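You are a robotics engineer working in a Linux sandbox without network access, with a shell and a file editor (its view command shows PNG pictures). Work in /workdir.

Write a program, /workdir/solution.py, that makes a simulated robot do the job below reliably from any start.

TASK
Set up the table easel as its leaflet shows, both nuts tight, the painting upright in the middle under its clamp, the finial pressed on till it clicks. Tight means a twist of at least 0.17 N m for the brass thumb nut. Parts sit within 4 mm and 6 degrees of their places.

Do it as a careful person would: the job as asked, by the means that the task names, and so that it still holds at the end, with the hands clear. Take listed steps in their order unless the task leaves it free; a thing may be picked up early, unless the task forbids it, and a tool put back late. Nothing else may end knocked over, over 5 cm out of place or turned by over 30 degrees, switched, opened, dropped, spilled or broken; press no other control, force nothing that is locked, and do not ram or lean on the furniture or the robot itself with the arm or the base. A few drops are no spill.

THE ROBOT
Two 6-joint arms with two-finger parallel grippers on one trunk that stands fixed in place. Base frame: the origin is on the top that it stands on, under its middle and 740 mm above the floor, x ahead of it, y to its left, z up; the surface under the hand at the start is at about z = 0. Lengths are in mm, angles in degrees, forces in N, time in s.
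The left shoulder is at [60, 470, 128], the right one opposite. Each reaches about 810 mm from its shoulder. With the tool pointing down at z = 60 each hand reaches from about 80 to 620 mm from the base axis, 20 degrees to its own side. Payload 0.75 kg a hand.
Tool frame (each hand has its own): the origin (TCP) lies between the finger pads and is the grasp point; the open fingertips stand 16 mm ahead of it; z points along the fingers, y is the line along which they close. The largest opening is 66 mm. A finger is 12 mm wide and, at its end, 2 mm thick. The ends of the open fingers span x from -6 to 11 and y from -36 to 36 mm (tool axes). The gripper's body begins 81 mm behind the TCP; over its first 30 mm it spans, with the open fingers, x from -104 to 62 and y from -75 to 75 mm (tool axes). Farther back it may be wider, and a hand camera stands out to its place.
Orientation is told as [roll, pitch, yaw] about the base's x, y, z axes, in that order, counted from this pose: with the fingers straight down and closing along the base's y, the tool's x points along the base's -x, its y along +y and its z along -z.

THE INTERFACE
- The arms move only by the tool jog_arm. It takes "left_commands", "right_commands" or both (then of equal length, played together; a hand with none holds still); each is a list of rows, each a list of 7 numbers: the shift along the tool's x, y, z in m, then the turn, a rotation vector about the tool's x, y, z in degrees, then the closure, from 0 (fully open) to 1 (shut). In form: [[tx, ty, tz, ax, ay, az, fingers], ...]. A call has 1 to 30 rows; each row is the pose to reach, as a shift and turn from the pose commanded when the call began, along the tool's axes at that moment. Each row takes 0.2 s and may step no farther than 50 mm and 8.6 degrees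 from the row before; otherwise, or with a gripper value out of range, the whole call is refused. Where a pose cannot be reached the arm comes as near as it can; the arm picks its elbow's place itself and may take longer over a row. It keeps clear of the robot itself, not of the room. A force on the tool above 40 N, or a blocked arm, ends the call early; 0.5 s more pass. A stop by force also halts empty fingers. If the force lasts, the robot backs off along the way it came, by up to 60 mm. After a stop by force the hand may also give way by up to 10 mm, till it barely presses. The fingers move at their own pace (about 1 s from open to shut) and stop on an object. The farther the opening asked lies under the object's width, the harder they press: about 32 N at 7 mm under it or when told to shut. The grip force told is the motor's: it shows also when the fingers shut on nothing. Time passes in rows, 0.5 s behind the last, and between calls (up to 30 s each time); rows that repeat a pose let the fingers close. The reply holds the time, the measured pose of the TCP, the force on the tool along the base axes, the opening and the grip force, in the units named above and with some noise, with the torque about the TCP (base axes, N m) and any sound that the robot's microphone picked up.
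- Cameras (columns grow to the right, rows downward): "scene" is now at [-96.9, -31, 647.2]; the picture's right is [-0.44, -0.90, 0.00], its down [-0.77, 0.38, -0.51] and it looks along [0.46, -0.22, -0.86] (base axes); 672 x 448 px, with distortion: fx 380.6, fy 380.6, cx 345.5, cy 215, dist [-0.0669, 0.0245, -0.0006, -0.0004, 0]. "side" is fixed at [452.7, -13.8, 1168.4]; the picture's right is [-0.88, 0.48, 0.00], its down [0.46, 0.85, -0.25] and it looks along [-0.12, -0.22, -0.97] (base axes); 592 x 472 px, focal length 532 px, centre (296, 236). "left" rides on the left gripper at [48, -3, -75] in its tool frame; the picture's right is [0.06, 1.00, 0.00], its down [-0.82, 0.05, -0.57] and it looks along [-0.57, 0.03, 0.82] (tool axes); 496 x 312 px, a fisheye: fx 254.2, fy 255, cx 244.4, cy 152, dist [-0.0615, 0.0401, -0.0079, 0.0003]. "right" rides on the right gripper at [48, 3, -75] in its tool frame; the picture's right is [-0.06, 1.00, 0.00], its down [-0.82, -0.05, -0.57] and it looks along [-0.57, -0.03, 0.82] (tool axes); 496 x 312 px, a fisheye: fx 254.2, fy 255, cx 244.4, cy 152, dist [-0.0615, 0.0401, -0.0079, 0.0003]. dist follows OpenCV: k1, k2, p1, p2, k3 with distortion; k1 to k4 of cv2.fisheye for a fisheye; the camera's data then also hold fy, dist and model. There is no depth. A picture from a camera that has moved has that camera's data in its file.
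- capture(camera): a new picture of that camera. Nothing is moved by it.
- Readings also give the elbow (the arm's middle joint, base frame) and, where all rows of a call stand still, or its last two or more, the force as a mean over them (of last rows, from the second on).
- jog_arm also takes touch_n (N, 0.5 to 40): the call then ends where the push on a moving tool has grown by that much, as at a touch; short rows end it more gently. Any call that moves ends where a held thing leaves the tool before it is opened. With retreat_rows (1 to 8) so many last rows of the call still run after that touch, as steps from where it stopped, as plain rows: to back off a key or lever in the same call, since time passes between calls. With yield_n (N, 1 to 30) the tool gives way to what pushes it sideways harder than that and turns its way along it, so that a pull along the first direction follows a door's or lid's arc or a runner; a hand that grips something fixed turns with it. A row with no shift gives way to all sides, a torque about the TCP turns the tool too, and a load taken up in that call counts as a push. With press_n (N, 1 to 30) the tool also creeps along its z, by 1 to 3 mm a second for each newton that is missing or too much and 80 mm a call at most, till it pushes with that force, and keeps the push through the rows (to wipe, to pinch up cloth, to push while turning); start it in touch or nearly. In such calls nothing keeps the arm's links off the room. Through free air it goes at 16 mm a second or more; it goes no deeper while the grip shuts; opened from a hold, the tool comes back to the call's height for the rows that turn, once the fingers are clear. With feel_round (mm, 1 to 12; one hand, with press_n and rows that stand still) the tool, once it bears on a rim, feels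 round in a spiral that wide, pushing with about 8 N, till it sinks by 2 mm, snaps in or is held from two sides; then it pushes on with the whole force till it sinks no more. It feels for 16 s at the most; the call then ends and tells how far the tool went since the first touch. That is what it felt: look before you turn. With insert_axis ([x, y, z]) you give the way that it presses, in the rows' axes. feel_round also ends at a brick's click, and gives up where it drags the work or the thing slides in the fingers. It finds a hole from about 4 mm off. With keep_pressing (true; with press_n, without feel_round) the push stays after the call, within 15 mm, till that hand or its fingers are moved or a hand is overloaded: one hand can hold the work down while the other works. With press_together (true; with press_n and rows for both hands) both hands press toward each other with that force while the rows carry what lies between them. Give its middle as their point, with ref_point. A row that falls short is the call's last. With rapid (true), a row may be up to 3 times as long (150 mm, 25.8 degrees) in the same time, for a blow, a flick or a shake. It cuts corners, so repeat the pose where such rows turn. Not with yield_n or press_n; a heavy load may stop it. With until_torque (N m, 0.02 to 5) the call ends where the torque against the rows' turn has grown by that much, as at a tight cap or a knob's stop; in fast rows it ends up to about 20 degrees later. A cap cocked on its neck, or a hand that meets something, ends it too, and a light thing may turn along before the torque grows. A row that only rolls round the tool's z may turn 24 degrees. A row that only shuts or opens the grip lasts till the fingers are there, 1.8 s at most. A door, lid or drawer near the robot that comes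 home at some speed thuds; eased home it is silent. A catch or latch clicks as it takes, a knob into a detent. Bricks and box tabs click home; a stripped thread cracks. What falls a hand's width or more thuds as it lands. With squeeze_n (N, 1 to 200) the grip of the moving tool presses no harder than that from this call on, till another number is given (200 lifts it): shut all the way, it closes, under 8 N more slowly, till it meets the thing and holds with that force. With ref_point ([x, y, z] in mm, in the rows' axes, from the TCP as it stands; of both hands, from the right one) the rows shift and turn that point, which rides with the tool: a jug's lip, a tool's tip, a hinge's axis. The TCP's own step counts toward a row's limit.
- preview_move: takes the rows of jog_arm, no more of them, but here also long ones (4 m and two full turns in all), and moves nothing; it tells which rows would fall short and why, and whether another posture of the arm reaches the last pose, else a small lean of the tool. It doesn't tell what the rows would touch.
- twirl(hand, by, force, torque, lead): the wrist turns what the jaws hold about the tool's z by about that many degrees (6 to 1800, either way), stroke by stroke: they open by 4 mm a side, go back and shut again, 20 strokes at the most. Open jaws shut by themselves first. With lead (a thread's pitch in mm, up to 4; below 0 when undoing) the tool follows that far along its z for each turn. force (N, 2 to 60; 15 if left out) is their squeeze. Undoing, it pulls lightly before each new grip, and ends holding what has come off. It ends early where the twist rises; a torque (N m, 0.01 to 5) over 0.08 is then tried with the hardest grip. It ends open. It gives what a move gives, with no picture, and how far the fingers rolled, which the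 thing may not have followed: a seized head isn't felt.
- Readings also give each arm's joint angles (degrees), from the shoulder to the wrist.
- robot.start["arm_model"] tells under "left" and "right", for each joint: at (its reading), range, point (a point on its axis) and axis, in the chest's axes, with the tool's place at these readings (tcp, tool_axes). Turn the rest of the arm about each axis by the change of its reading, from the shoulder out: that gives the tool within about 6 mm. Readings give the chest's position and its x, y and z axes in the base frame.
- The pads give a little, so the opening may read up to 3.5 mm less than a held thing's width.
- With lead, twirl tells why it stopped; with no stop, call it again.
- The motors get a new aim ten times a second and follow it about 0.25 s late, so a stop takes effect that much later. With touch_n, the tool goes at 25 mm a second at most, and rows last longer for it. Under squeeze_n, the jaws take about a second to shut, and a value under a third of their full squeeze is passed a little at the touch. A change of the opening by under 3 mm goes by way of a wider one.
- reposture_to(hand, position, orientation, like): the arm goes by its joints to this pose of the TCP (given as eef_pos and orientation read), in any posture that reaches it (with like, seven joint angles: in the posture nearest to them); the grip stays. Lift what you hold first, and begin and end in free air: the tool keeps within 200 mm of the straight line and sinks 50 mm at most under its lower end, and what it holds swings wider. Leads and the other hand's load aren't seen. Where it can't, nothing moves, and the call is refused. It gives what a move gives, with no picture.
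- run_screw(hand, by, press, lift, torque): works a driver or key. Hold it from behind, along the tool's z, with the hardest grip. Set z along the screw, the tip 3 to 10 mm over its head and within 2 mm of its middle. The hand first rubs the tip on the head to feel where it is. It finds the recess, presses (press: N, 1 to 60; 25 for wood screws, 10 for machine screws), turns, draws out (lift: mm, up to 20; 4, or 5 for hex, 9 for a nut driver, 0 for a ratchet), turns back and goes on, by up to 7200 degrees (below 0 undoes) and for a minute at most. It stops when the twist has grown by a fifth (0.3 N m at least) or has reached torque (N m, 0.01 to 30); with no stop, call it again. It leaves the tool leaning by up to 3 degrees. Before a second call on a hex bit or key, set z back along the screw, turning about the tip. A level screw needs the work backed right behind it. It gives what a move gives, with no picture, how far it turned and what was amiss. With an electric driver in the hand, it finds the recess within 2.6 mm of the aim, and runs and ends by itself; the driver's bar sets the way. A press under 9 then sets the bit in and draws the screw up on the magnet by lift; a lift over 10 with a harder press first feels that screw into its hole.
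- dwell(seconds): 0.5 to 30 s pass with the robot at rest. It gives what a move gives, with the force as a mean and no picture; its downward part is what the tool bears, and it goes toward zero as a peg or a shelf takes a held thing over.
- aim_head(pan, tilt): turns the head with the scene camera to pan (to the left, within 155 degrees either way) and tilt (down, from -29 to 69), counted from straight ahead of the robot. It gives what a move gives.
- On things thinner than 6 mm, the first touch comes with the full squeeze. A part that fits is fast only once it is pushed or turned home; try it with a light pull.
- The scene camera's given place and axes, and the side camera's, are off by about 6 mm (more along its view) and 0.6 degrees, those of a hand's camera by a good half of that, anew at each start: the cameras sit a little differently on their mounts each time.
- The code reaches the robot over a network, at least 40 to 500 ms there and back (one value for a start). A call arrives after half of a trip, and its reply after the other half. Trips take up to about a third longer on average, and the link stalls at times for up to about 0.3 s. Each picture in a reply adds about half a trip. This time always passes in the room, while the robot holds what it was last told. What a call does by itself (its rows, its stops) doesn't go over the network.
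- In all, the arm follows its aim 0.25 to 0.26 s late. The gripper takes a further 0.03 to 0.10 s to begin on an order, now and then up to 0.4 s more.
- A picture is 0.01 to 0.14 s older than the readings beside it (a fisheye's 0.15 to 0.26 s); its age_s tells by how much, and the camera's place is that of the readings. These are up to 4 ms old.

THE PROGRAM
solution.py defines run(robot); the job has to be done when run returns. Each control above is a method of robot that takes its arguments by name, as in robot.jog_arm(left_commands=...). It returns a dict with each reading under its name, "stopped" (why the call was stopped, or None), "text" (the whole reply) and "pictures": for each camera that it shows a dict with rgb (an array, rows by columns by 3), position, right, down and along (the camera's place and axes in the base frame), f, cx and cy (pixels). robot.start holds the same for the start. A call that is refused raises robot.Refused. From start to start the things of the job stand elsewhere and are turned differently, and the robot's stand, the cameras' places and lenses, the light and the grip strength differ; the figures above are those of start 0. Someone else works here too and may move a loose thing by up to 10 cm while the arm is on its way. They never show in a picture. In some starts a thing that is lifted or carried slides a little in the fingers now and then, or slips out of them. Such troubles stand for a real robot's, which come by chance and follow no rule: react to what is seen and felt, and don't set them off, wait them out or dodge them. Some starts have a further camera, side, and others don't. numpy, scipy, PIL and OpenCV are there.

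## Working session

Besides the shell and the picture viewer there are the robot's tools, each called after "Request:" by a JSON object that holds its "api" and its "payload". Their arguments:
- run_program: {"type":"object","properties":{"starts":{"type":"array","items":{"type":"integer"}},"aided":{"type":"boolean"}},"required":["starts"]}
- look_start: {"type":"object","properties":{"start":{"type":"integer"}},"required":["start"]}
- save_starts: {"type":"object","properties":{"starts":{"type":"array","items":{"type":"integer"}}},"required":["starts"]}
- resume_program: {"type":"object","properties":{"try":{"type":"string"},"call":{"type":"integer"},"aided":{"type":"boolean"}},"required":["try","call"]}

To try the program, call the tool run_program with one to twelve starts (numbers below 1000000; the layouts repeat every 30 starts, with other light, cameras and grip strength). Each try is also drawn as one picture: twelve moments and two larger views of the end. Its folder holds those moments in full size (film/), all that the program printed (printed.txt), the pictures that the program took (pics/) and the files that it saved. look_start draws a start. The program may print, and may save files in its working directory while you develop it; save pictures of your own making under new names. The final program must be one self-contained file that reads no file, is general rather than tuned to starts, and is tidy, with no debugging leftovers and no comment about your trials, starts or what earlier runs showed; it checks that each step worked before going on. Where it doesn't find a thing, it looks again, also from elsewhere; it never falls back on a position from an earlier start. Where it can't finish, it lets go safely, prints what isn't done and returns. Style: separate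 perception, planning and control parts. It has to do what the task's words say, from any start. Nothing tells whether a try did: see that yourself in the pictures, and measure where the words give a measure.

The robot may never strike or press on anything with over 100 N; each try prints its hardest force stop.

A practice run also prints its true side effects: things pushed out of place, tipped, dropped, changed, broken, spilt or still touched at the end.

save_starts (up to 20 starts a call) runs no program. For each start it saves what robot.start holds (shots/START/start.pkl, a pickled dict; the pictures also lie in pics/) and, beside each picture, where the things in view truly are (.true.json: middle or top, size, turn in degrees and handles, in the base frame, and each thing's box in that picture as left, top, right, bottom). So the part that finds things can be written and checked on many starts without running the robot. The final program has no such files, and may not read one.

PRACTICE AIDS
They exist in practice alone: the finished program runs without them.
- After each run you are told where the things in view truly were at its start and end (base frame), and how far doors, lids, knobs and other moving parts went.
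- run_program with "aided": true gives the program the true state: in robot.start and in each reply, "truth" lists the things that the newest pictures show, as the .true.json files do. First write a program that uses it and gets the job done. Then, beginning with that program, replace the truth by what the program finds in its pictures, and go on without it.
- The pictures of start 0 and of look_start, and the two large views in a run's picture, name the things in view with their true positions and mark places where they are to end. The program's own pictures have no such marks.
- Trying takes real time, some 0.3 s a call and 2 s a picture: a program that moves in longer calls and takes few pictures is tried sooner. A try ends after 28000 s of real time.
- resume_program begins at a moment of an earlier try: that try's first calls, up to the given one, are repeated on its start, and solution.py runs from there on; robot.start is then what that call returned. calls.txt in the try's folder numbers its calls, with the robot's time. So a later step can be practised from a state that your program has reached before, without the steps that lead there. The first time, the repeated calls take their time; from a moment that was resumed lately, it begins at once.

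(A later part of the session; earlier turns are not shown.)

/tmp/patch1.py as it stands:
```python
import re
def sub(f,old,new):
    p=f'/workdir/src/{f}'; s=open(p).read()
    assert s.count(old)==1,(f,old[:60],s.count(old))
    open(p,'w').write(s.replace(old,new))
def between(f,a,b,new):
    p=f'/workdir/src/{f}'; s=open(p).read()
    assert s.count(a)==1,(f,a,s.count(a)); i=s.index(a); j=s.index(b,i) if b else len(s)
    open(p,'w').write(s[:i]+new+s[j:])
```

```bash
cd /workdir; ls; wc -l src/*.py; ls runs | tail -15; cat dev/mkreal.sh dev/mk0.sh; ls /tmp/patch1.py /tmp/src_053
```

```text
dev
pics
runs
shots
solution.py
src
src_bak_0300
start0
v
    19 src/p00_head.py
   311 src/p10_geometry.py
   127 src/p15_robot.py
   203 src/p20_parts.py
   280 src/p30_vision.py
   192 src/p32_find.py
    64 src/p35_calib.py
   219 src/p37_room.py
   398 src/p40_plan.py
   224 src/p50_arm.py
   181 src/p55_scout.py
   336 src/p60_fitter.py
   120 src/p70_job.py
  2674 total
050_start343
051_start319
052_start187
053_start420
053_start422
053_start423
053_start429
053_start430
053_start432
053_start434
053_start435
053_start436
053_start437
053_start438
053_start440
#!/bin/bash
python3 - <<'PY'
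import glob
open('/workdir/solution.py','w').write('\n\n\n'.join(open(f).read().strip('\n') for f in sorted(glob.glob('/workdir/src/p*.py')))+'\n')
PY
#!/bin/bash
cat > /workdir/solution.py <<E
import sys; sys.path.insert(0,'/workdir/dev')
import wrap as W
from lib import *
def run(robot):
    W.install(); W.steps(W.begin(robot),-1,$1)
E
/tmp/patch1.py

/tmp/src_053:
p00_head.py
p10_geometry.py
p15_robot.py
p20_parts.py
p30_vision.py
p32_find.py
p35_calib.py
p37_room.py
p40_plan.py
p50_arm.py
p55_scout.py
p60_fitter.py
p70_job.py
```

```bash
cd /workdir; cat src/p60_fitter.py
```

```text
# ----------------------------------------------------------------------------
# Control: picking parts up and fitting them
# ----------------------------------------------------------------------------
SEARCH_SPIRAL = [0.42 * np.sqrt(max(count - 1, 0)) * np.array([np.cos(2.4 * count), np.sin(2.4 * count)])
                 for count in range(24)]
RUB = 5.0
# The wrist's angles at the start and the end of a stroke on a nut.
STROKE = (-160, 135)
# Twists (N m) as they are read: the least that a nut has to stand, and the one at which the turning ends.
TIGHT, TIGHT_ENOUGH = 0.22, 0.28


class Fitter(Scout):
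    """Handles the parts with the arm in use; place is where the part in question was last."""

    def __init__(self, robot):
        super().__init__(robot)
        self.place = np.zeros(3)

    def fetch(self, step):
        """Gets a part for the step into a hand; on the way, it or another one may have to be put aside."""
        sighted = None
        for _ in range(20):
            plan = choose_work(self.arms, self.room, step)
            if plan is NO_PLAN:
                break
            arm, self.place = self.use(plan.side), plan.thing.frame[:3, 3]
            try:
                if sighted != (arm, plan.thing):
                    arm.set_opening(plan.opening)
                    self.go(arm, Planner(arm, self.room, plan.thing).first_look(plan))
                    self.sight(arm, plan.thing)
                    sighted = arm, plan.thing
                    continue
                above = self.grip(arm, plan)
            except FellShort as setback:
                self.report(setback)
                continue
            arm.move(moved(arm.tool, 8 * unit((above - arm.tool)[:3, 3])), pace=4, is_free=False)
            arm.move(above, pace=8)
            if plan.spot is None:
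                return
            self.set_down(arm, plan.spot)
            sighted = None
        raise Setback("no grasp was found")

    def grip(self, arm, plan):
        """Takes hold of a part; tells the pose above it that the hand came from."""
        thing, in_part = plan.thing, inverse(plan.thing.frame) @ plan.tool
        thing.failed_picks.append(plan.tool)
        arm.set_opening(plan.opening)
        self.go(arm, posture(arm.side, clear_above(thing, plan.tool)))
        self.sight(arm, thing, is_near=True)
        tool = thing.frame @ in_part
        above = clear_above(thing, tool)
        if not arm.may_reach(above, tool):
            raise FellShort("the robot keeps its hand off the %s" % thing.kind.name)
        arm.move(above, moved(tool, 5 * unit((above - tool)[:3, 3])), pace=9)
        if np.linalg.norm(arm.miss(tool)[:3]) < 14:
            arm.settle(tool, tolerance=0.9, pace=4)
        miss = arm.miss(tool)
        if np.hypot(*miss[:2]) > 3 or abs(miss[2]) > 5.5:
            arm.move(above, is_free=False)
            raise Setback("the fingers didn't get down to the %s" % thing.kind.name)
        in_hand, arm.width = inverse(arm.tool) @ thing.frame, plan.grasp.width
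        arm.open_to(0)
        if not arm.has_hold:
            arm.open_to(plan.opening)
            arm.move(above)
            raise Setback("the fingers didn't close on the %s" % thing.kind.name)
        thing.failed_picks.clear()
        thing.holder = thing.step and thing.holder
        arm.hold(thing, shift(y=-apply(in_hand @ in_part, PINCH)[1]) @ in_hand)
        return above

    def let_go(self, arm, clear=HOVER):
        """Opens the fingers and draws them off the part, by so much at least."""
        thing, arm.held = arm.held, None
        start, up = arm.tool, way_up(thing.frame)
        arm.set_opening(opening_for(arm.width, RELEASE_PLAY))
        arm.follow([arm.joints] * 3, is_free=False)
        arm.move(moved(start, up * max(clear, clear_height(thing.kind, arm.in_hand, up @ thing.frame[:3, :3]))), pace=9)

    def set_down(self, arm, spot):
        """Puts the held part on the table, or into a hole of the rack."""
        thing, step = arm.held, on_table(arm.held.kind, spot)
        like, _ = self.seating(arm, step, spot)
        self.go(arm, posture(arm.side, raised(spot, step.entry + HOVER) @ like @ inverse(arm.in_hand)))
        with contextlib.suppress(Setback):
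            self.measure_held(arm, arm.look())
        arm.settle(raised(spot, step.entry + 8) @ like, arm.in_hand, tolerance=0.8)
        if not is_hole(spot):
            arm.move(raised(spot, -1.5) @ like @ inverse(arm.in_hand), pace=3, is_free=False)
        elif not self.slide(arm, step, spot @ like, -1.5):
            raise Setback("the %s doesn't go into the rack" % thing.kind.name)
        if thing.frame[2, 3] > spot[2, 3] + 4.5:
            raise Setback("the %s doesn't come down on the table" % thing.kind.name)
        self.let_go(arm)
        thing.frame = at_rest(spot) @ like
        if is_hole(spot):
            thing.holder, thing.is_rough = self.room.of_kind(RACK)[0], True
            self.look_down(arm, spot[:3, 3])

    def lay_down(self, arm):
        """Brings the held part down on the open table however it sits in the fingers, and sees how it comes to lie."""
        thing, tool = arm.held, Planner(arm, self.room).touchdown()
        if tool is None:
            raise Setback("no room was found for the %s" % thing.kind.name)
        self.go(arm, posture(arm.side, moved(tool, HOVER * Z)))
        arm.move(tool, pace=4, is_free=False)
        self.let_go(arm)
        self.room.lose(thing)
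        self.look_down(arm, thing.middle * (1, 1, 0))

    def measure_held(self, arm, view):
        """Finds how the part really sits in the fingers: about as it was taken, or else it has slipped.
        A long one may also pivot between them little by little."""
        def fit_about(frame, doubt, tries):
            others = [thing for thing in self.easel.values() if thing is not arm.held]
            doubt = carried(doubt, pose(-PINCH) @ inverse(arm.tool) @ frame)
            return locate(view, arm.held.kind, frame, doubt, others, tries, rides_along=True)

        firm = fit_about(arm.tool @ arm.as_taken, GRIP, 2)
        down = -Z + arm.tool[2, 1] * arm.tool[:3, 1]
        fits = []
        for sunk in (0, 7, 14, 21):
            if sunk < 10 or max(fit.share for fit in (firm, *fits)) < 0.55:
                fits.append(fit_about(moved(arm.held.frame, sunk * down), SLIP, 4))
        slipped = max(fits, key=lambda fit: fit.evidence)
        has_slipped = slipped.evidence > firm.evidence + 0.2 * slipped.count + 3
        fit = slipped if has_slipped else firm
        if fit.share < 0.45:
            raise Setback("the %s wasn't seen in the fingers" % arm.held.kind.name)
        arm.held.frame, arm.in_hand = fit.frame, inverse(arm.tool) @ fit.frame
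        if has_slipped:
            arm.as_taken = arm.in_hand
        elif arm.held.kind.shape.radius > 50:
            pivot = spin(Y, to_twist(arm.in_hand @ inverse(arm.as_taken))[4])
            arm.as_taken = pose(PINCH) @ pivot @ pose(-PINCH) @ arm.as_taken

    def measure(self, arm, step, doubt):
        """Measures the held part, the base and the parts that guide the held one in one picture."""
        view, base = arm.look(), self.easel["base"]
        self.measure_held(arm, view)
        shows_base = self.room.measure_base(view, STEADY) or (base.is_rough and self.room.measure_base(view, NUDGED))
        if base.is_rough:
            raise Setback("the easel isn't where it was seen")
        guides = [self.easel[name] for name, _ in step.gates if name != "base"]
        self.room.measure_guides(view, guides, doubt, shows_base)

    def seating(self, arm, step, seat, near=None):
        """The like turn in which the held part goes on its seat, and the height to let go at."""
        for slack in (0, -3):
            choice = Planner(arm, self.room, slack=slack).seating(step, seat, arm.in_hand, arm.width, near)
            if choice.label is not None:
                return choice.label
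        raise Setback("the %s can't be seated as it is held" % step.name)

    def bring(self, arm, step):
        """Takes the held part to just above where it goes on; tells the step for its turn, and where to let go."""
        seat = seat_for(step, self.easel)
        like, release = self.seating(arm, step, seat)
        self.go(arm, Planner(arm, self.room).lookout(step, seat @ like, self.easel))
        self.measure(arm, step, PLAY)
        seat = seat_for(step, self.easel)
        like, release = self.seating(arm, step, seat, near=arm.tool)
        frames = (seat @ shift(z=step.entry + height) @ like for height in (HOVER, 7))
        arm.move(*(frame @ inverse(arm.in_hand) for frame in frames), pace=10)
        return step._replace(place=step.place @ like), release

    def peck(self, arm, step, index, line):
        """Pushes the held part lightly at a gate; tells how far aside of the line it went in, None if it didn't."""
        below, inside = (mouth_frame(step, index, height) for height in (PECK_BELOW, PECK_INSIDE))
        unloaded = arm.force
        if arm.push(line, PECK_BELOW, below)[2] > -1.8 and (arm.force - unloaded) @ line[:3, 2] > 6:
            return None
        height = arm.push(line, PECK_INSIDE, inside)[2]
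        if height > -1.8:
            return None
        if height > -3.5:
            arm.push(line, PECK_INSIDE - 2, inside)
        self.measure_held(arm, arm.look())
        miss = arm.miss(line, arm.in_hand @ inside)
        return miss[:2] if miss[2] < -3.5 else None

    def rub(self, arm, step, pressed):
        """From a pose of the tool in which the held part bears on a post, draws it to and fro in a zigzag: the post
        follows only as far as its play goes. Tells whether the step has such a post."""
        if not any(self.easel[name].kind is POST for name, _ in step.gates):
            return False
        base = self.easel["base"].frame
        upright = step.place[0, 3] - (inverse(base) @ pressed @ arm.in_hand)[0, 3]
        ways = np.interp(np.arange(1, 19), (0, 5, 14, 18), (0, upright + RUB, upright - RUB, 0))
        zigzag = ((base @ BEAM)[:3, :3] @ (way, (-1) ** (count // 2), 0) for count, way in enumerate(ways))
        arm.move(*(moved(pressed, offset) for offset in zigzag), pressed, pace=5, is_free=False)
        return True

    def pass_gate(self, arm, step, index):
        """Feels the held part into a close fit; tells how far aside of the gate it went in."""
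        above, below = (mouth_frame(step, index, height) for height in (PECK_ABOVE, PECK_BELOW))
        for aside in SEARCH_SPIRAL:
            line = gate_frame(step, index, self.easel) @ shift(*aside)
            arm.settle(line @ shift(z=PECK_ABOVE), arm.in_hand @ above, tolerance=0.6, pace=5)
            miss = self.peck(arm, step, index, line)
            if miss is None and self.rub(arm, step, line @ shift(z=PECK_BELOW) @ inverse(arm.in_hand @ below)):
                miss = self.peck(arm, step, index, line)
            if miss is not None:
                return aside + miss / 2
            arm.push(line, PECK_ABOVE + 1, above, pace=4)
            self.measure(arm, step, PLAY / 9)
        raise Setback("the %s doesn't go in" % step.name)

    def slide(self, arm, step, line, bottom):
        """Slides the held part down a line's z to a height; where it binds, it is rubbed on, or else lifted and tried
        a little aside. Tells whether it got there."""
        for count, aside in enumerate(SEARCH_SPIRAL[1:7]):
            if count:
                arm.push(line, arm.miss(line, arm.in_hand)[2] + 3)
                self.measure_held(arm, arm.look())
            height = aim = arm.miss(line, arm.in_hand)[2]
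            while height < aim + 3.5 and aim > bottom:
                aim = max(min(height, aim) - 9, bottom)
                height = arm.push(line @ shift(*aside), aim, pace=3)[2]
                if height > max(aim + 3.5, bottom + 4.5):
                    aim = height - 4.5
                    if self.rub(arm, step, line @ shift(*aside, aim) @ inverse(arm.in_hand)):
                        height = arm.miss(line, arm.in_hand)[2]
            if height < bottom + 4.5:
                return True
        return False

    def pass_gates(self, arm, step):
        """Takes the held part through its gates; tells the line along which it has gone in."""
        aside = np.zeros(2)
        for index, (_, point) in enumerate(step.gates):
            seat, height = seat_for(step, self.easel), apply(inverse(step.place), point)[2]
            is_far = arm.miss(seat, arm.in_hand)[2] > height + 15
            if is_far and not self.slide(arm, step, seat @ shift(*aside), height + 8):
                raise Setback("the %s binds on its way down" % step.name)
            aside = self.pass_gate(arm, step, index) / len(step.gates)
        return seat_for(step, self.easel) @ shift(0 if step.kind is PAINTING else aside[0], aside[1])

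    def lower(self, arm, step, line, release):
        """Takes the held part, which is through its gates, down to the height to let go at or as far as it goes."""
        if step.kind is PAINTING:
            arm.settle(line @ shift(z=2), arm.in_hand, tolerance=0.7, pace=3)
        self.slide(arm, step, line @ step.snug, release or -2.5)
        self.measure_held(arm, arm.look())
        miss = arm.miss(line, arm.in_hand)
        deepest_gate = min(apply(inverse(step.place), point)[2] for _, point in step.gates)
        if np.hypot(*miss[:2]) > 9 or miss[2] > deepest_gate - 2.5 or np.hypot(*miss[3:5]) > 8:
            raise Setback("the %s has slid in the fingers instead of going in" % step.name)

    def press_on(self, arm, line):
        """Pushes the held finial down its dowel, a little harder each time, till it clicks."""
        for height in (1, -2, -4, -6, -8, -10):
            if not arm.has_clicked:
                arm.push(line, height)
        if not arm.has_clicked:
            raise Setback("the finial doesn't click")

    def regrip(self, arm, nut):
        """Lets go of a nut on its stud, winds the wrist back and takes the nut anew."""
        arm.held = None
        arm.open_to(opening_for(arm.width, RELEASE_PLAY))
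        arm.roll(STROKE[0] - arm.joints[5], until_torque=0.25)
        fit = locate(arm.look(), NUT, nut.frame, spreads(1.5, 1.5, 1.5, 1, 1, 0.1), self.room.others(nut))
        seat = seat_for(nut.step, self.easel)
        across, back, height = apply(inverse(seat), fit.frame[:3, 3])
        if fit.share < 0.4 or np.hypot(across, back) > 7:
            raise Setback("the nut has left its stud")
        nut.frame = seat @ shift(across, back, max(height, 0))
        upright = turn(np.degrees(np.cross(arm.tool[:3, 2], -seat[:3, 2]))) @ arm.tool[:3, :3]
        arm.settle(pose(apply(nut.frame, 21 * Z), upright), tolerance=0.6, pace=4)
        arm.open_to(0)
        arm.hold(nut, inverse(arm.tool) @ nut.frame)

    def tighten(self, arm):
        """Turns a nut that has begun to bear a little further; tells whether it stood against a firm twist."""
        twists = []
        while len(twists) < 10 and sum(twist > TIGHT_ENOUGH for twist in twists) < 2:
            arm.roll(3)
            twists.append(arm.twist)
        arm.roll(-2)
        return sorted(twists)[-2] > TIGHT

    def screw_on(self, arm):
        """Runs the held nut down its stud, stroke by stroke, till it is tight."""
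        nut = arm.held
        for _ in range(20):
            try:
                arm.roll(STROKE[1] - arm.joints[5], until_torque=0.15)
            except Interrupted:
                if arm.has_hold and self.tighten(arm):
                    return
            self.regrip(arm, nut)
        raise Setback("the nut doesn't come tight")

    def fasten(self, arm, line):
        """Presses the finial on, or screws a nut tight if the wrist can turn it about its own axis."""
        thing = arm.held
        is_on_axis = np.hypot(*apply(arm.in_hand, 10 * Z)[:2]) < 2 and angle_between(arm.in_hand[:3, 2], -Z) < 6
        if thing.kind is FINIAL:
            self.press_on(arm, line)
            thing.is_fast = True
        elif thing.kind is NUT and is_on_axis:
            self.screw_on(arm)
            thing.is_fast = True

    def put_on(self, arm, step):
        """Fits the held part to the easel, and lets go of it."""
        thing, arm.heard = arm.held, ""
        step, release = self.bring(arm, step)
        line = self.pass_gates(arm, step)
        if step.kind not in FASTENERS:
            self.lower(arm, step, line, release)
        self.room.attach(thing, step)
        self.fasten(arm, line)
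        self.let_go(arm, step.entry + HOVER - release)

    def reseat(self, arm, thing):
        """Takes a part on the easel anew, and brings it the rest of its way."""
        step, seat, inspected = thing.step, seat_for(thing.step, self.easel), thing.frame
        planner = Planner(arm, self.room, thing, play=RELEASE_PLAY)
        plan = planner.transfer(thing, step, seat, dearest=0 if thing.kind is NUT else SURE_GRASP)
        if plan is NO_PLAN:
            raise Setback("no grasp was found")
        self.grip(arm, plan)
        like, release = self.seating(arm, step, seat, near=arm.tool)
        if step.kind is PAINTING:
            arm.hold(thing, inverse(arm.tool) @ inspected)
            self.lower(arm, step, seat, release)
        elif step.kind not in FASTENERS:
            self.slide(arm, step, seat @ like @ step.snug, release or -2.5)
        self.fasten(arm, seat @ like)
        self.let_go(arm)
```

```bash
cd /workdir; cat src/p70_job.py src/p55_scout.py
```

```text
# ----------------------------------------------------------------------------
# Control: the job, step by step, and what is done after a setback
# ----------------------------------------------------------------------------
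ATTEMPTS = 8


class Job(Fitter):
    def __init__(self, robot):
        super().__init__(robot)
        self.done, self.retried = [], None

    def persist(self, action, remedy=None):
        """Carries out an action, after each setback anew with a remedy before it; tells whether it succeeded."""
        for attempt in range(ATTEMPTS):
            try:
                if attempt and remedy:
                    remedy()
                action()
                return True
            except (Setback, self.robot.Refused, ArithmeticError, ValueError) as setback:
                self.report(setback)
        return False

    def mount(self, step):
        """Puts a step's part on the easel, unless it is there, and sees that it sits as it should."""
        if step.name not in self.easel:
            if not self.arm.held:
                self.fetch(step)
            self.put_on(self.arm, step)
        thing = self.easel[step.name]
        self.place = thing.frame[:3, 3]
        for _ in range(3):
            if self.inspect(self.arm, thing):
                self.done.append(step.name)
                return
            self.reseat(self.arm, thing)
        raise Setback("the %s doesn't come down to its seat" % step.name)

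    def check_hold(self, step):
        """Lets go of a part that is on the easel, and notes where one was lost that has left the fingers."""
        arm, thing = self.arm, self.arm.held
        arm.open_to(0)
        if thing.step:
            self.let_go(arm)
        elif not arm.has_hold:
            arm.held, self.place = None, thing.frame[:3, 3]
            off_seat = apply(inverse(seat_for(step, self.easel)), self.place)
            if thing.kind is step.kind and np.hypot(*off_seat[:2]) < 10 and off_seat[2] < step.entry + 10:
                self.room.attach(thing, step)
            else:
                self.room.lose(thing)

    def withdraw(self, step):
        """Draws the hand up into free air; at the easel, the way that the step's part goes in."""
        arm = self.arm
        is_at_easel = arm.load.at(arm.tool).gap(Bulk.joined(thing.bulk for thing in self.easel.values())) < 8
        up = seat_for(step, self.easel)[:3, 2] if is_at_easel else Z
        for _ in range(14):
            load = arm.load.at(arm.tool)
            if min(load.gap(Planner(arm, self.room).obstacles), load.lowest()) > 8:
                return
            is_cramped = arm.leeway(arm.joints, arm.opening) < 5
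            outward = unit((arm.tool[:3, 3] - SHOULDER[arm.side]) * (1, 1, 0)) * is_cramped
            arm.move(moved(arm.tool, 14 * up + 7 * outward), pace=4, is_free=False)

    def put_aside(self):
        """Sets the held part down wherever that is easiest."""
        arm, planner = self.arm, Planner(self.arm, self.room)
        spots = spots_for(planner, self.room, arm.held)
        costs = [planner.seating(on_table(arm.held.kind, spot), spot, arm.in_hand, arm.width).cost for spot in spots]
        if min(costs, default=np.inf) < np.inf:
            self.set_down(arm, spots[int(np.argmin(costs))])
        else:
            self.lay_down(arm)

    def recover(self, step):
        """Gets to a known state after a setback. A part that is still held gets one more try, then is taken anew."""
        arm, base = self.arm, self.easel["base"]
        if arm.held:
            self.check_hold(step)
        self.withdraw(step)
        if base.is_rough:
            self.look_down(arm, base.frame[:3, 3])
        if arm.held and arm.held.kind is step.kind and arm.held is not self.retried:
            self.retried = arm.held
        elif arm.held:
            self.retried = None
            self.put_aside()
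        elif step.name not in self.easel:
            self.look_for(step.kind, self.place)

    def build(self):
        """Goes through the leaflet's steps, as long as each part gets onto the easel."""
        self.raise_arms()
        if self.persist(self.survey):
            for step in STEPS:
                self.persist(functools.partial(self.mount, step), functools.partial(self.recover, step))
                if step.name not in self.easel:
                    self.persist(functools.partial(self.give_up, step))
                    return

    def give_up(self, step):
        """Leaves the hand in use empty and in free air."""
        if self.arm.held:
            self.check_hold(step)
        self.withdraw(step)
        if self.arm.held:
            self.put_aside()

    def clear_hands(self):
        for arm in self.arms.values():
            self.park(arm)


def run(robot):
    job = Job(robot)
    job.build()
    job.persist(job.clear_hands)
    undone = [step.name for step in STEPS if step.name not in job.done]
    print("Not done: " + ", ".join(undone) if undone else "The easel is set up.")
# ----------------------------------------------------------------------------
# Control: moving through free air, and looking
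# ----------------------------------------------------------------------------
LOOK_SPOTS = [np.array([x, y, 0.0]) for y in (-470, -330, -100, 80) for x in (330, 450, 200)]
# How high over its seat a part may show, and how far off the middle the painting.
SEATED, CENTRED = 2.8, 1.7


class Scout:
    """Leads the two arms about the room, and keeps the knowledge of the room up to date."""

    def __init__(self, robot):
        self.robot = robot
        self.arms = {side: Arm(robot, side) for side in SIDES}
        self.arm = self.arms["right"]
        self.room, self.head_error = Room(), np.zeros(3)
        self.easel = self.room.easel

    def report(self, setback):
        print("Setback: %s" % setback)

    def go(self, arm, joints, slack=0.0):
        if joints is None:
            raise Setback("a pose is out of reach")
        arm.regain_aim()
        planner = Planner(arm, self.room, slack=slack)
        route = planner.route(joints, caution=1.0) or planner.route(joints, caution=0.35)
        if route is None:
            raise Setback("no free way was found")
        arm.travel(route, functools.partial(planner.room_round, load=arm.load, opening=arm.widest_opening))
        if np.abs(arm.joints - joints).max() > 2.5:
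            arm.lose_aim()
            raise FellShort("the arm fell short")
        arm.regain_aim()

    def park(self, arm):
        if np.abs(arm.joints - PARKED).max() > 3:
            self.go(arm, PARKED)

    def use(self, side):
        """Makes an arm ready for work, with the other one out of its way."""
        arm = self.arms[side]
        self.park(next(other for other in self.arms.values() if other is not arm))
        self.arm = arm
        if not arm.is_calibrated:
            self.calibrate(arm)
        return arm

    def raise_arms(self):
        """Takes the arms up from where they start, before anything is known of the room."""
        for arm in self.arms.values():
            arm.regain_aim()
            rises = (arm.joints + (0, -shoulder, -elbow, 0, shoulder + elbow, 0)
                     for shoulder, elbow in np.linspace((0, 0), (30, 20), 16))
            raised = min(rises, key=lambda joints: abs(tool_at(arm.side, joints)[2, 3] - 310))
            arm.travel([arm.joints, np.clip(raised, *JOINT_RANGES.T), PARKED])

    def survey(self):
        """Finds the kit: first from the head, then more closely with a hand's camera."""
        for finder in self.head_views():
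            if self.room.furnish(finder):
                self.room.wall = find_side_wall(finder)
                self.room.search(finder)
                return self.look_round([step.kind for step in STEPS])
        raise Setback("the base, the rack, the painting or the leaflet wasn't found")

    def head_views(self):
        """Pictures of the table from the head, in one turn of it after the other, with the arms out of the way."""
        for arm in self.arms.values():
            self.park(arm)
        for pan, tilt in ((-28, 58), (-12, 62), (-42, 54)):
            self.robot.aim_head(pan=pan, tilt=tilt)
            view = View(self.robot.capture(camera="scene")["pictures"]["scene"])
            view.pose = moved(view.pose, self.head_error)
            finder = Finder(view, Bulk.joined([OTHER_KIT, *(arm.bulk for arm in self.arms.values())]))
            finder.add(*self.room.things)
            yield finder

    def calibrate(self, arm):
        """Looks at the base from the postures in which the arm is least sure of its camera."""
        base, is_first = self.easel["base"], not any(other.is_calibrated for other in self.arms.values())
        calibration = Calibration(arm.side, base.frame, (12, 12, 2) if is_first else (0.7, 0.7, 0.15))
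        postures = Planner(arm, self.room, slack=15).viewpoints(apply(base.frame, 20 * Z), (270, 330))

        def worth(joints):
            doubt = np.linalg.slogdet(calibration.expected(joints - arm.offsets)[1])[1]
            return doubt - sweep(arm.side, arm.joints, joints) / 250 - strain(joints)

        arm.set_opening(FULL_OPENING)
        for _ in range(min(14, len(postures))):
            self.go(arm, postures.pop(int(np.argmax([worth(joints) for joints in postures]))), slack=12)
            if calibration.add(arm.look(), arm.reading, self.room.others(base)):
                arm.offsets, arm.mount, frame = calibration.unpacked(calibration.state)
                if is_first:
                    self.head_error += self.room.shift_all(frame[:3, 3] - base.frame[:3, 3])
                    base.frame, base.is_rough = frame, False
            if len(calibration.sightings) >= 6 and calibration.fingers:
                arm.is_calibrated = True
                return
        raise Setback("the base wasn't seen well enough to calibrate the %s arm" % arm.side)

    def look_down(self, arm, spot):
        """Looks at a spot from above, measures what is in doubt there and notes missing parts."""
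        if not arm.held:
            arm.set_opening(FULL_OPENING)
        joints = Planner(arm, self.room).overlook(spot)
        if joints is not None:
            self.go(arm, joints)
            finder = Finder(arm.look(), OTHER_KIT)
            self.room.measure_wall(finder.view)
            self.room.refresh(finder)
            self.room.question(finder.view)
            finder.add(*self.room.things)
            self.room.search(finder)

    def look_round(self, kinds):
        """Looks down on all that is in doubt, and further while parts of some kinds are missing."""
        arm, spots = self.use("right"), list(LOOK_SPOTS)
        while spots:
            rough = [thing.frame[:3, 3] for thing in self.room.things if thing.is_rough and thing.holder is None]
            worths = [sum(np.exp(-np.linalg.norm(place - spot) ** 3 / 150 ** 3) for place in rough) for spot in spots]
            if max(worths) < 0.6 and not set(kinds) & set(self.room.missing()):
                return
            self.look_down(arm, spots.pop(int(np.argmax(worths))))

    def look_for(self, kind, place):
        """Looks anew at what stands round a place; while a part of the kind is missing, also from elsewhere."""
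        self.room.doubt(place, 100)
        self.room.handicaps.setdefault(kind, Room.MISLAID)
        for aside in ((0, 0), (70, 70), (-70, -70), (70, -70), (-70, 70)):
            self.look_down(self.arm, np.r_[place[:2] + aside, 0])
            if kind not in self.room.missing():
                return
        for finder in self.head_views():
            self.room.search(finder)
            if kind not in self.room.missing():
                break
        self.look_round([kind])

    def sight(self, arm, thing, is_near=False):
        """Measures a part before it is gripped. One that has a holder is given up only when it is missed again."""
        if not self.room.confirm(Finder(arm.look()), thing, is_near):
            if thing.holder is None or thing.is_missed:
                self.room.forget(thing)
            thing.is_missed = thing.is_rough = True
            raise Setback("the %s isn't where it was seen" % thing.kind.name)
        thing.is_missed = False

    def offset_on_easel(self, view, thing):
        """How far a part's middle is off that of its seat in a picture, along its axes; None if it doesn't show."""
        shows_base = self.room.measure_base(view, NUDGED)
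        seat, middle = seat_for(thing.step, self.easel), thing.kind.shape.centre
        fit = locate(view, thing.kind, seat, seating_doubt(thing.kind)[0], self.room.others(thing), 6, shows_base)
        if fit.share < 0.5 or fit.count < 20:
            return None
        thing.frame = fit.frame
        if thing.kind is LEDGE:
            self.room.measure_guides(view, self.room.of_kind(POST), PLAY, shows_base)
        return apply(inverse(seat) @ fit.frame, middle) - middle

    def inspect(self, arm, thing):
        """Looks at a part on the easel from aside; tells whether it sits as it should. The painting, and a part that
        seems to stand proud, are looked at again till two looks agree."""
        arm.set_opening(FULL_OPENING)
        thing.frame, offsets = seat_for(thing.step, self.easel), []
        for joints in Planner(arm, self.room).inspections(thing, self.easel)[:5]:
            self.go(arm, joints)
            offset = self.offset_on_easel(arm.look(), thing)
            if offset is not None:
                is_plain = thing.kind is not PAINTING and (offset[2] < SEATED or not thing.is_fast)
                agrees = any(np.abs(offset - other)[::2].max() < 1.5 for other in offsets)
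                offsets.append(offset)
                if agrees or is_plain and len(offsets) == 1:
                    break
        if not offsets:
            self.room.forget(thing)
            raise Setback("the %s isn't seen on the easel" % thing.step.name)
        across, back, height = np.median(offsets, axis=0)
        is_well = height < SEATED and thing.is_fast and (thing.kind is not PAINTING or abs(across) < CENTRED)
        thing.frame = seat_for(thing.step, self.easel) @ (np.eye(4) if is_well else shift(across, back, max(height, 0)))
        return is_well
```

```bash
cd /workdir; grep -n "finial" runs/053_start432/log.txt | head -5; wc -l runs/053_start432/log.txt; awk '/step 11|STEP 11|== finial/{f=1} f' runs/053_start432/log.txt | head -5; cat dev/wrap.py | head -120
```

```text
11:[6 6s]   find finial 0.49 [ 241. -340.   -0.] 0 up [ 0. -0.  1.]
38:[20 47s]   find finial 0.73 [156.  -6.  -0.] 0 up [-0.  0.  1.]
40:[20 47s]   find finial 1.03 [246. -13.  -0.] 0 up [-0. -0.  1.]
42:[20 47s]   find finial 0.04 [465.  39.   0.] 0 up [ 0. -0.  1.]
44:[20 47s]   find finial 0.68 [393. -71.  -0.] 0 up [-0. -0.  1.]
818 runs/053_start432/log.txt
[537 876s] STEP 11 finial
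[537 876s]  work finial [ 323. -465.   -0.] right cost 3.27 tilt 15 w 22 open 40.0 
[540 891s]    fit finial 0.74/25 [ 1.  -0.4 -0.1 -0.  -0.   0. ]
[540 891s]   confirm finial True colour 1.00 [ 324. -465.] 0
[540 891s]  work finial [ 324. -465.   -0.] right cost 2.45 tilt 15 w 22 open 40.0 
"""Development harness: logging, overlays, checkpoints."""
import lib as L, pickle, time, os, traceback, numpy as np, cv2
from lib import *
class Proxy:
    def __init__(s,robot,n=0): s.r,s.n,s.start,s.t,s.truth=robot,n,robot.start,robot.start.get('t',0),robot.start.get('truth')
    step=None
    def __getattr__(s,name):
        f=getattr(s.r,name)
        if name=='Refused': return f
        def call(**k):
            s.n+=1; r=f(**k); s.t=r.get('t',s.t); s.last=r
            if r.get('pictures'): s.pic=list(r['pictures'].values())[0]
            if r.get('truth') and r.get('pictures'): s.truth=r['truth']
            extra=[l for l in r['text'].split('\n') if l.strip() and not any(l.startswith(w) for w in ('t:','left_','right_','chest','head pan')) and 'joints allow' not in l]
            if extra and name not in('capture','aim_head','preview_move'): log('   reply',name,' / '.join(extra)[:400])
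            return r
        return call
MISS=True; P=None; FILE=None
def log(*a):
    global FILE
    if FILE is None: FILE=open('log.txt','w')
    print('[%d %.0fs]'%(P.n,P.t),*[np.round(x,1) if isinstance(x,np.ndarray) else round(float(x),2) if isinstance(x,(float,np.floating)) else x for x in a],file=FILE,flush=True)
def kindof(shape): return next((k.name for k in vars(L).values() if isinstance(k,Kind) and k.shape is shape),'fingers')
VIEWS=[]; FITS=[]; JOGS=[]; LOOKS=[]; KINDS={id(k):n for n,k in vars(L).items() if isinstance(k,Kind)}
def flush():
    while VIEWS:
        n,v,items=VIEWS.pop(0)
        im=cv2.resize((255*(v.rgb[:,:,::-1]/255)**.8).astype(np.uint8),None,fx=2,fy=2,interpolation=cv2.INTER_CUBIC)
        for i,(sh,fr,bl) in enumerate(items):
            Q,_,_=visible_edges(v,sh,fr,bl)
            if len(Q):
                for u in (v.project(apply(fr,Q))+.5)*2-.5: cv2.circle(im,(int(u[0]*16),int(u[1]*16)),13,[(255,0,0),(0,0,255),(0,200,0),(255,0,255),(255,255,0)][i%5],-1,cv2.LINE_AA,4)
        cv2.imwrite('dbg_%03d.jpg'%n,im[::-1,::-1] if v.fisheye else im,[cv2.IMWRITE_JPEG_QUALITY,92])
def install():
    s0=L.search_shape
    def search(view,shape,guess,cov,blockers=(),tries=3,**k):
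        f=s0(view,shape,guess,cov,blockers,tries,**k)
        if getattr(L,'QUIET',False): return f
        if not VIEWS or VIEWS[-1][1] is not view: flush(); VIEWS.append((P.n,view,[]))
        FITS.append(dict(n=P.n,pic=P.pic,pose=view.pose,kind=kindof(shape),guess=guess,cov=cov,fit=tuple(f),blockers=[(kindof(a) if a not in FINGERS else FINGERS.index(a),b) for a,b in blockers]))
        VIEWS[-1][2].append((shape,f.frame,blockers))
        if shape is not OPEN_FINGERS: log('   fit',kindof(shape),'%.2f/%d'%(f.share,f.count),to_twist(inverse(guess)@f.frame))
        return f
    L.search_shape=search
    def traced(cls,name,show):
        f=getattr(cls,name)
        def g(self,*a,**k):
            r=f(self,*a,**k); show(self,r,*a,**k); return r
        setattr(cls,name,g)
    cw=L.choose_work
    def choose_work(arms,room,st):
        r=cw(arms,room,st)
        if r.thing: log(' work',r.thing.kind.name,r.thing.frame[:3,3].round(),r.side,'cost',r.cost,'tilt',round(np.degrees(np.arctan2(r.grasp.tool[2,0],-r.grasp.tool[2,2]))),'w',r.grasp.width,'open',r.opening,'relay %s'%r.spot[:3,3].round() if r.spot is not None else '')
        return r
    L.choose_work=choose_work
    def report(j,e):
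        log('SETBACK',e)
        if not isinstance(e,Setback): log(traceback.format_exc()[-700:])
    Job.report=report
    m0_=Job.mount
    def mount(j,st):
        i=[s.name for s in STEPS].index(st.name)
        if getattr(P,'step',None)!=i: P.step=i; save(j,i); log('STEP',i,st.name)
        m0_(j,st)
    Job.mount=mount
    traced(Scout,'survey',lambda j,r:log('missing',[k.name for k in j.room.missing()],'rough',[t.kind.name for t in j.room.things if t.is_rough and not t.holder],'wall',j.room.wall[1,3].round(),j.room.wall_margin))
    fi=Finder.__init__
    def finit(f,view,hiding=Bulk()):
        fi(f,view,hiding); LOOKS.append(dict(n=P.n,pic=P.pic,pose=view.pose,doubt=view.doubt,blockers=[(FINGERS.index(a),b) for a,b in view.blockers],hiding=(hiding.frames,hiding.halves),things=[(KINDS[id(t.kind)],t.frame,t.is_rough) for t in P.job.room.things]))
    Finder.__init__=finit
    ff=Finder.find
    def find(f,kind,*a):
        L.QUIET=True; r=ff(f,kind,*a); L.QUIET=False
        if r.frame is not None:
            log('  find',kind.name,r.merit,r.frame[:3,3].round(),round(yaw_of(r.frame)),'up',r.frame[2,:3])
            if not VIEWS or VIEWS[-1][1] is not f.view: flush(); VIEWS.append((P.n,f.view,[]))
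            VIEWS[-1][2].append((kind.shape,f.to_camera@r.frame,[]))
        return r
    Finder.find=find
    traced(Room,'confirm',lambda rm,r,f,th,*a,**k:log('  confirm',th.kind.name,r,'colour %.2f'%f.colour_share(th.kind,th.frame,rm.others(th)),th.frame[:2,3].round(),round(yaw_of(th.frame))))
    traced(Job,'calibrate',lambda j,r,arm:log(' calibrated',arm.offsets,to_twist(inverse(NOMINAL_MOUNT[arm.side])@arm.mount),j.easel['base'].frame[:3,3],yaw_of(j.easel['base'].frame)))
    traced(Job,'grip',lambda j,r,arm,plan:log(' picked',arm.opening,'q',arm.joints.round()))
    traced(Job,'bring',lambda j,r,arm,st:log(' brought; release',r[1],'q',arm.joints.round()))
    traced(Arm,'jog',lambda a,r,*x,**k:JOGS.append(dict(n=P.n,t=P.t,side=a.side,aim=a.aim,reading=a.reading,offsets=a.offsets,F=np.r_[a.reply[a.side+'_force'],a.reply[a.side+'_wrist_torque']],trim=a.trim.copy())))
    traced(Arm,'push',lambda a,r,line,h,*x,**k:MISS and (h<5 or abs(r[2]-h)>2.5) and log('     push',h,'->',r[:3],'F',np.array(a.reply[a.side+'_force']).round()))
    traced(Job,'rub',lambda j,r,arm,st,pr:r and log('     rub ->',arm.miss(pr@arm.in_hand,arm.in_hand)[:3],'F',np.array(arm.reply[arm.side+'_force']).round()))
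    traced(Job,'offset_on_easel',lambda j,r,*a:r is not None and log(' SEATED',r[0],r[1],r[2]))
    mh=Job.measure_held
    def measure_held(j,arm,view):
        t=arm.as_taken; mh(j,arm,view)
        if arm.as_taken is arm.in_hand: log('   SLIPPED',to_twist(pose(-PINCH)@arm.as_taken@inverse(t)@pose(PINCH)))
    Job.measure_held=measure_held
    traced(Job,'regrip',lambda j,r,arm,nut:log('  regrip',apply(inverse(seat_for(nut.step,j.easel)),nut.frame[:3,3])))
    traced(Arm,'roll',lambda a,r,ang,**k:abs(ang)<5 and log('  twist %.2f'%a.twist,a.joints[5]))
    traced(Arm,'may_reach',lambda a,r,*x:r or log('  may not reach'))
    m0=Arm.miss
    def miss(self,frame,in_hand=np.eye(4)):
        r=m0(self,frame,in_hand)
        if self.held and MISS==2: log('     miss',r,'F',np.array(self.reply[self.side+'_force']).round(),self.opening)
        return r
    Arm.miss=miss
def save(job,i):
    class Pk(pickle.Pickler):
        def persistent_id(s,o):
            if o is P: return 'robot'
            if isinstance(o,Kind): return KINDS[id(o)]
    for a in job.arms.values(): a.heard=''
    with open('ck_%s.pkl'%i,'wb') as f: Pk(f).dump((P.n,job))
    log('== checkpoint',i)
def load(robot,path):
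    global P
    P=Proxy(robot)
    class Up(pickle.Unpickler):
        def persistent_load(s,n): return P if n=='robot' else getattr(L,n)
    P.n,job=Up(open(path,'rb')).load(); P.job=job
    return job
def begin(robot):
    global P
    P=Proxy(robot); P.job=Job(P); return P.job
def steps(job,a,b,only=None):
```

```bash
cd /workdir; awk '/STEP 10/{f=1} f' runs/053_start432/log.txt | grep -v "fit base" | sed -n '20,110p' | cut -c1-150
```

```text
[523 856s]    fit mast 0.34/17 [ 0.  -0.  -0.   0.2  0.1 -0. ]
[526 861s]      push -4.0 -> [-0.3 -0.4 -2.2] F [4. 3. 5.]
[527 863s]      push -6.5 -> [-0.8 -0.9 -5.9] F [ 0.  1. -1.]
[528 863s]    fit clamp 0.78/133 [-0.2 -0.3  0.4 -2.5  0.5  0.4]
[528 863s]    fit clamp 0.79/134 [-0.2 -0.2  0.  -0.7  0.5 -0. ]
[528 863s]    fit clamp 0.77/130 [-0.1 -1.6  6.8 -0.8  0.4 -0. ]
[532 869s]      push -2.5 -> [-0.2  0.1 -0.1] F [1. 3. 4.]
[533 869s]    fit clamp 0.88/73 [-0.   0.1  0.3 -1.3 -0.3  0.4]
[533 869s]    fit clamp 0.87/72 [ 0.1  0.3 -0.1  0.6 -0.5 -0. ]
[533 869s]    fit clamp 0.89/73 [ 0.1 -1.1  6.4  0.6 -0.6  0. ]
[537 876s]    fit clamp 0.94/121 [-0.6  1.  -0.9 -0.1 -1.2 -0.2]
[537 876s]  SEATED -0.81 1.01 -0.9
[537 876s] == checkpoint 11
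[537 876s] STEP 11 finial
[537 876s]  work finial [ 323. -465.   -0.] right cost 3.27 tilt 15 w 22 open 40.0 
[540 891s]    fit finial 0.74/25 [ 1.  -0.4 -0.1 -0.  -0.   0. ]
[540 891s]   confirm finial True colour 1.00 [ 324. -465.] 0
[540 891s]  work finial [ 324. -465.   -0.] right cost 2.45 tilt 15 w 22 open 40.0 
[542 893s]    fit finial 0.95/40 [ 0.2  0.2 -0.2 -0.   0.   0. ]
[542 893s]   confirm finial True colour 1.00 [ 324. -465.] 0
[548 899s]  picked 20.8 q [-11.  -3. 140.  22.  42.  85.]
[552 906s]    fit finial 0.87/33 [-0.   0.2  0.1  0.5 -0.1 -0. ]
[552 906s]    fit finial 0.85/33 [ 0.1  0.3  0.7  0.5 -0.  -0. ]
[552 906s]    fit finial 0.83/29 [-0.   0.3  5.4  2.8 -1.  -0. ]
[552 906s]    fit mast 0.48/31 [ 0.  -0.   0.   0.1  0.1 -0.3]
[553 908s]  brought; release 0.0 q [ 27.   6.  71.  20. 104. 126.]
[555 911s]      push -4.0 -> [-1.5  0.1 -3. ] F [-1.  1. -2.]
[556 912s]      push -6.5 -> [-0.8 -0.3 -7.8] F [-2. -1. -1.]
[557 912s]    fit finial 0.83/30 [ 0.1  0.2  0.1  0.8 -0.5 -0. ]
[557 912s]    fit finial 0.92/33 [ 0.1  0.1  0.2  1.1 -0.5  0. ]
[557 912s]    fit finial 0.94/33 [ 0.1  0.   5.3  2.1 -1.1  0. ]
[558 914s]      push 1 -> [ 0.1 -0.1  1.8] F [-1. -1. -0.]
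[559 915s]    reply jog_arm heard: snap
[559 915s]      push -2 -> [-1.1  0.   0.9] F [ 0.  1. -1.]
[563 921s]    fit finial 0.96/50 [-1.3  3.6  5.5 -1.4 -0.5  0. ]
[563 921s]  SEATED -1.37 3.89 5.5
[565 925s]    fit finial 0.83/40 [ 3.7  4.  -2.1 -2.2  2.   0. ]
[565 925s]  SEATED 4.11 4.43 -2.11
[567 929s]    fit finial 0.80/40 [ 0.2  1.   7.8 -0.3 -0.2  0. ]
[567 929s]  SEATED 0.13 1.08 7.83
[569 933s]    fit finial 0.61/30 [ 0.3  5.   4.1 -2.5  0.1  0. ]
[569 933s]  SEATED 0.33 5.5 4.12
[571 937s]    fit finial 0.36/14 [  0.7  -0.3 -11.2   0.3   0.4  -0. ]
[573 939s]    fit finial 0.50/18 [ 2.3  1.   0.3 -3.4  3.3 -0.8]
[573 939s]   confirm finial True colour 1.00 [ 360. -226.] 20
[578 945s]  picked 20.5 q [ 25.   1.  82.  26.  93. 131.]
[582 951s]    fit finial 0.84/43 [-1.5  3.8  5.5 -1.4 -0.6  0. ]
[582 951s]  SEATED -1.57 4.06 5.53
[584 955s]    fit finial 0.58/29 [ 0.   0.6  7.3 -0.3 -0.2 -0. ]
[584 955s]  SEATED 0.01 0.65 7.27
[586 959s]    fit finial 0.84/41 [ 3.8  4.  -1.7 -2.2  2.   0. ]
[586 959s]  SEATED 4.19 4.44 -1.76
[588 962s]    fit finial 0.53/26 [ 0.2  5.3  4.5 -2.7  0.1  0. ]
[588 962s]  SEATED 0.27 5.83 4.44
[590 965s]    fit finial 0.40/19 [ 1.3  0.2 14.9 -0.   1.1 -0. ]
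[592 968s]    fit finial 0.56/22 [ 2.3  3.6  0.1 -5.4  2.1 -1. ]
[592 968s]   confirm finial True colour 1.00 [ 359. -224.] 19
[596 973s]  picked 20.4 q [ 27.  -0.  82.  24.  92. 132.]
[600 979s]    fit finial 0.63/33 [-1.4  3.6  5.3 -1.5 -0.7  0. ]
[600 979s]  SEATED -1.58 3.84 5.33
[602 983s]    fit finial 0.52/26 [-0.   0.5  7.5 -0.4 -0.4 -0. ]
[602 983s]  SEATED -0.12 0.58 7.52
[604 987s]    fit finial 0.82/41 [ 3.7  4.1 -1.8 -2.1  1.9  0. ]
[604 987s]  SEATED 4.05 4.49 -1.82
[606 990s]    fit finial 0.24/10 [ -0.3   0.1 -12.7   0.1  -0.2  -0. ]
[608 993s]    fit finial 0.40/19 [ 1.4  0.3 20.9 -0.2  0.7 -0. ]
[610 996s]    fit finial 0.46/19 [ 2.5  1.8  0.3 -2.5  3.1 -0.7]
[610 996s]   confirm finial True colour 1.00 [ 360. -226.] 20
[614 1001s]  picked 19.8 q [ 24.   0.  82.  27.  92. 131.]
[616 1004s] SETBACK the finial doesn't come down to its seat
[618 1007s]    fit finial 0.84/43 [-1.4  3.7  5.7 -1.4 -0.5  0. ]
[618 1007s]  SEATED -1.54 3.99 5.65
[620 1010s]    fit finial 0.58/29 [ 0.1  0.6  7.4 -0.3 -0.2 -0. ]
[620 1010s]  SEATED 0.09 0.64 7.4
[622 1015s]    fit finial 0.84/42 [ 3.8  4.2 -1.4 -2.2  2.   0. ]
[622 1015s]  SEATED 4.18 4.6 -1.45
[624 1017s]    fit finial 0.64/32 [ 0.4  5.2  3.7 -3.1  0.2  0. ]
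[624 1017s]  SEATED 0.44 5.81 3.69
[626 1021s]    fit finial 0.33/15 [ 1.1  0.2 14.8 -0.   1.   0. ]
[628 1024s]    fit finial 0.43/15 [ 2.2  1.7  0.1 -1.1  2.  -0.3]
[628 1024s]   confirm finial True colour 1.00 [ 360. -226.] 20
[632 1028s]  picked 20.1 q [ 24.  -1.  84.  28.  91. 129.]
[636 1034s]    fit finial 0.87/46 [-1.4  3.6  5.8 -1.5 -0.6  0. ]
[636 1034s]  SEATED -1.47 3.89 5.79
[638 1037s]    fit finial 0.58/29 [ 0.2  0.3  7.6 -0.3 -0.2  0. ]
[638 1037s]  SEATED 0.13 0.38 7.62
[640 1042s]    fit finial 0.90/45 [ 4.   4.2 -1.7 -2.3  2.1  0. ]
[640 1042s]  SEATED 4.37 4.63 -1.7
[642 1044s]    fit finial 0.53/26 [ 0.4  5.   4.7 -2.8  0.   0. ]
[642 1044s]  SEATED 0.4 5.57 4.65
[644 1048s]    fit finial 0.37/17 [ 1.4  0.3 15.1  0.   0.9  0. ]
```

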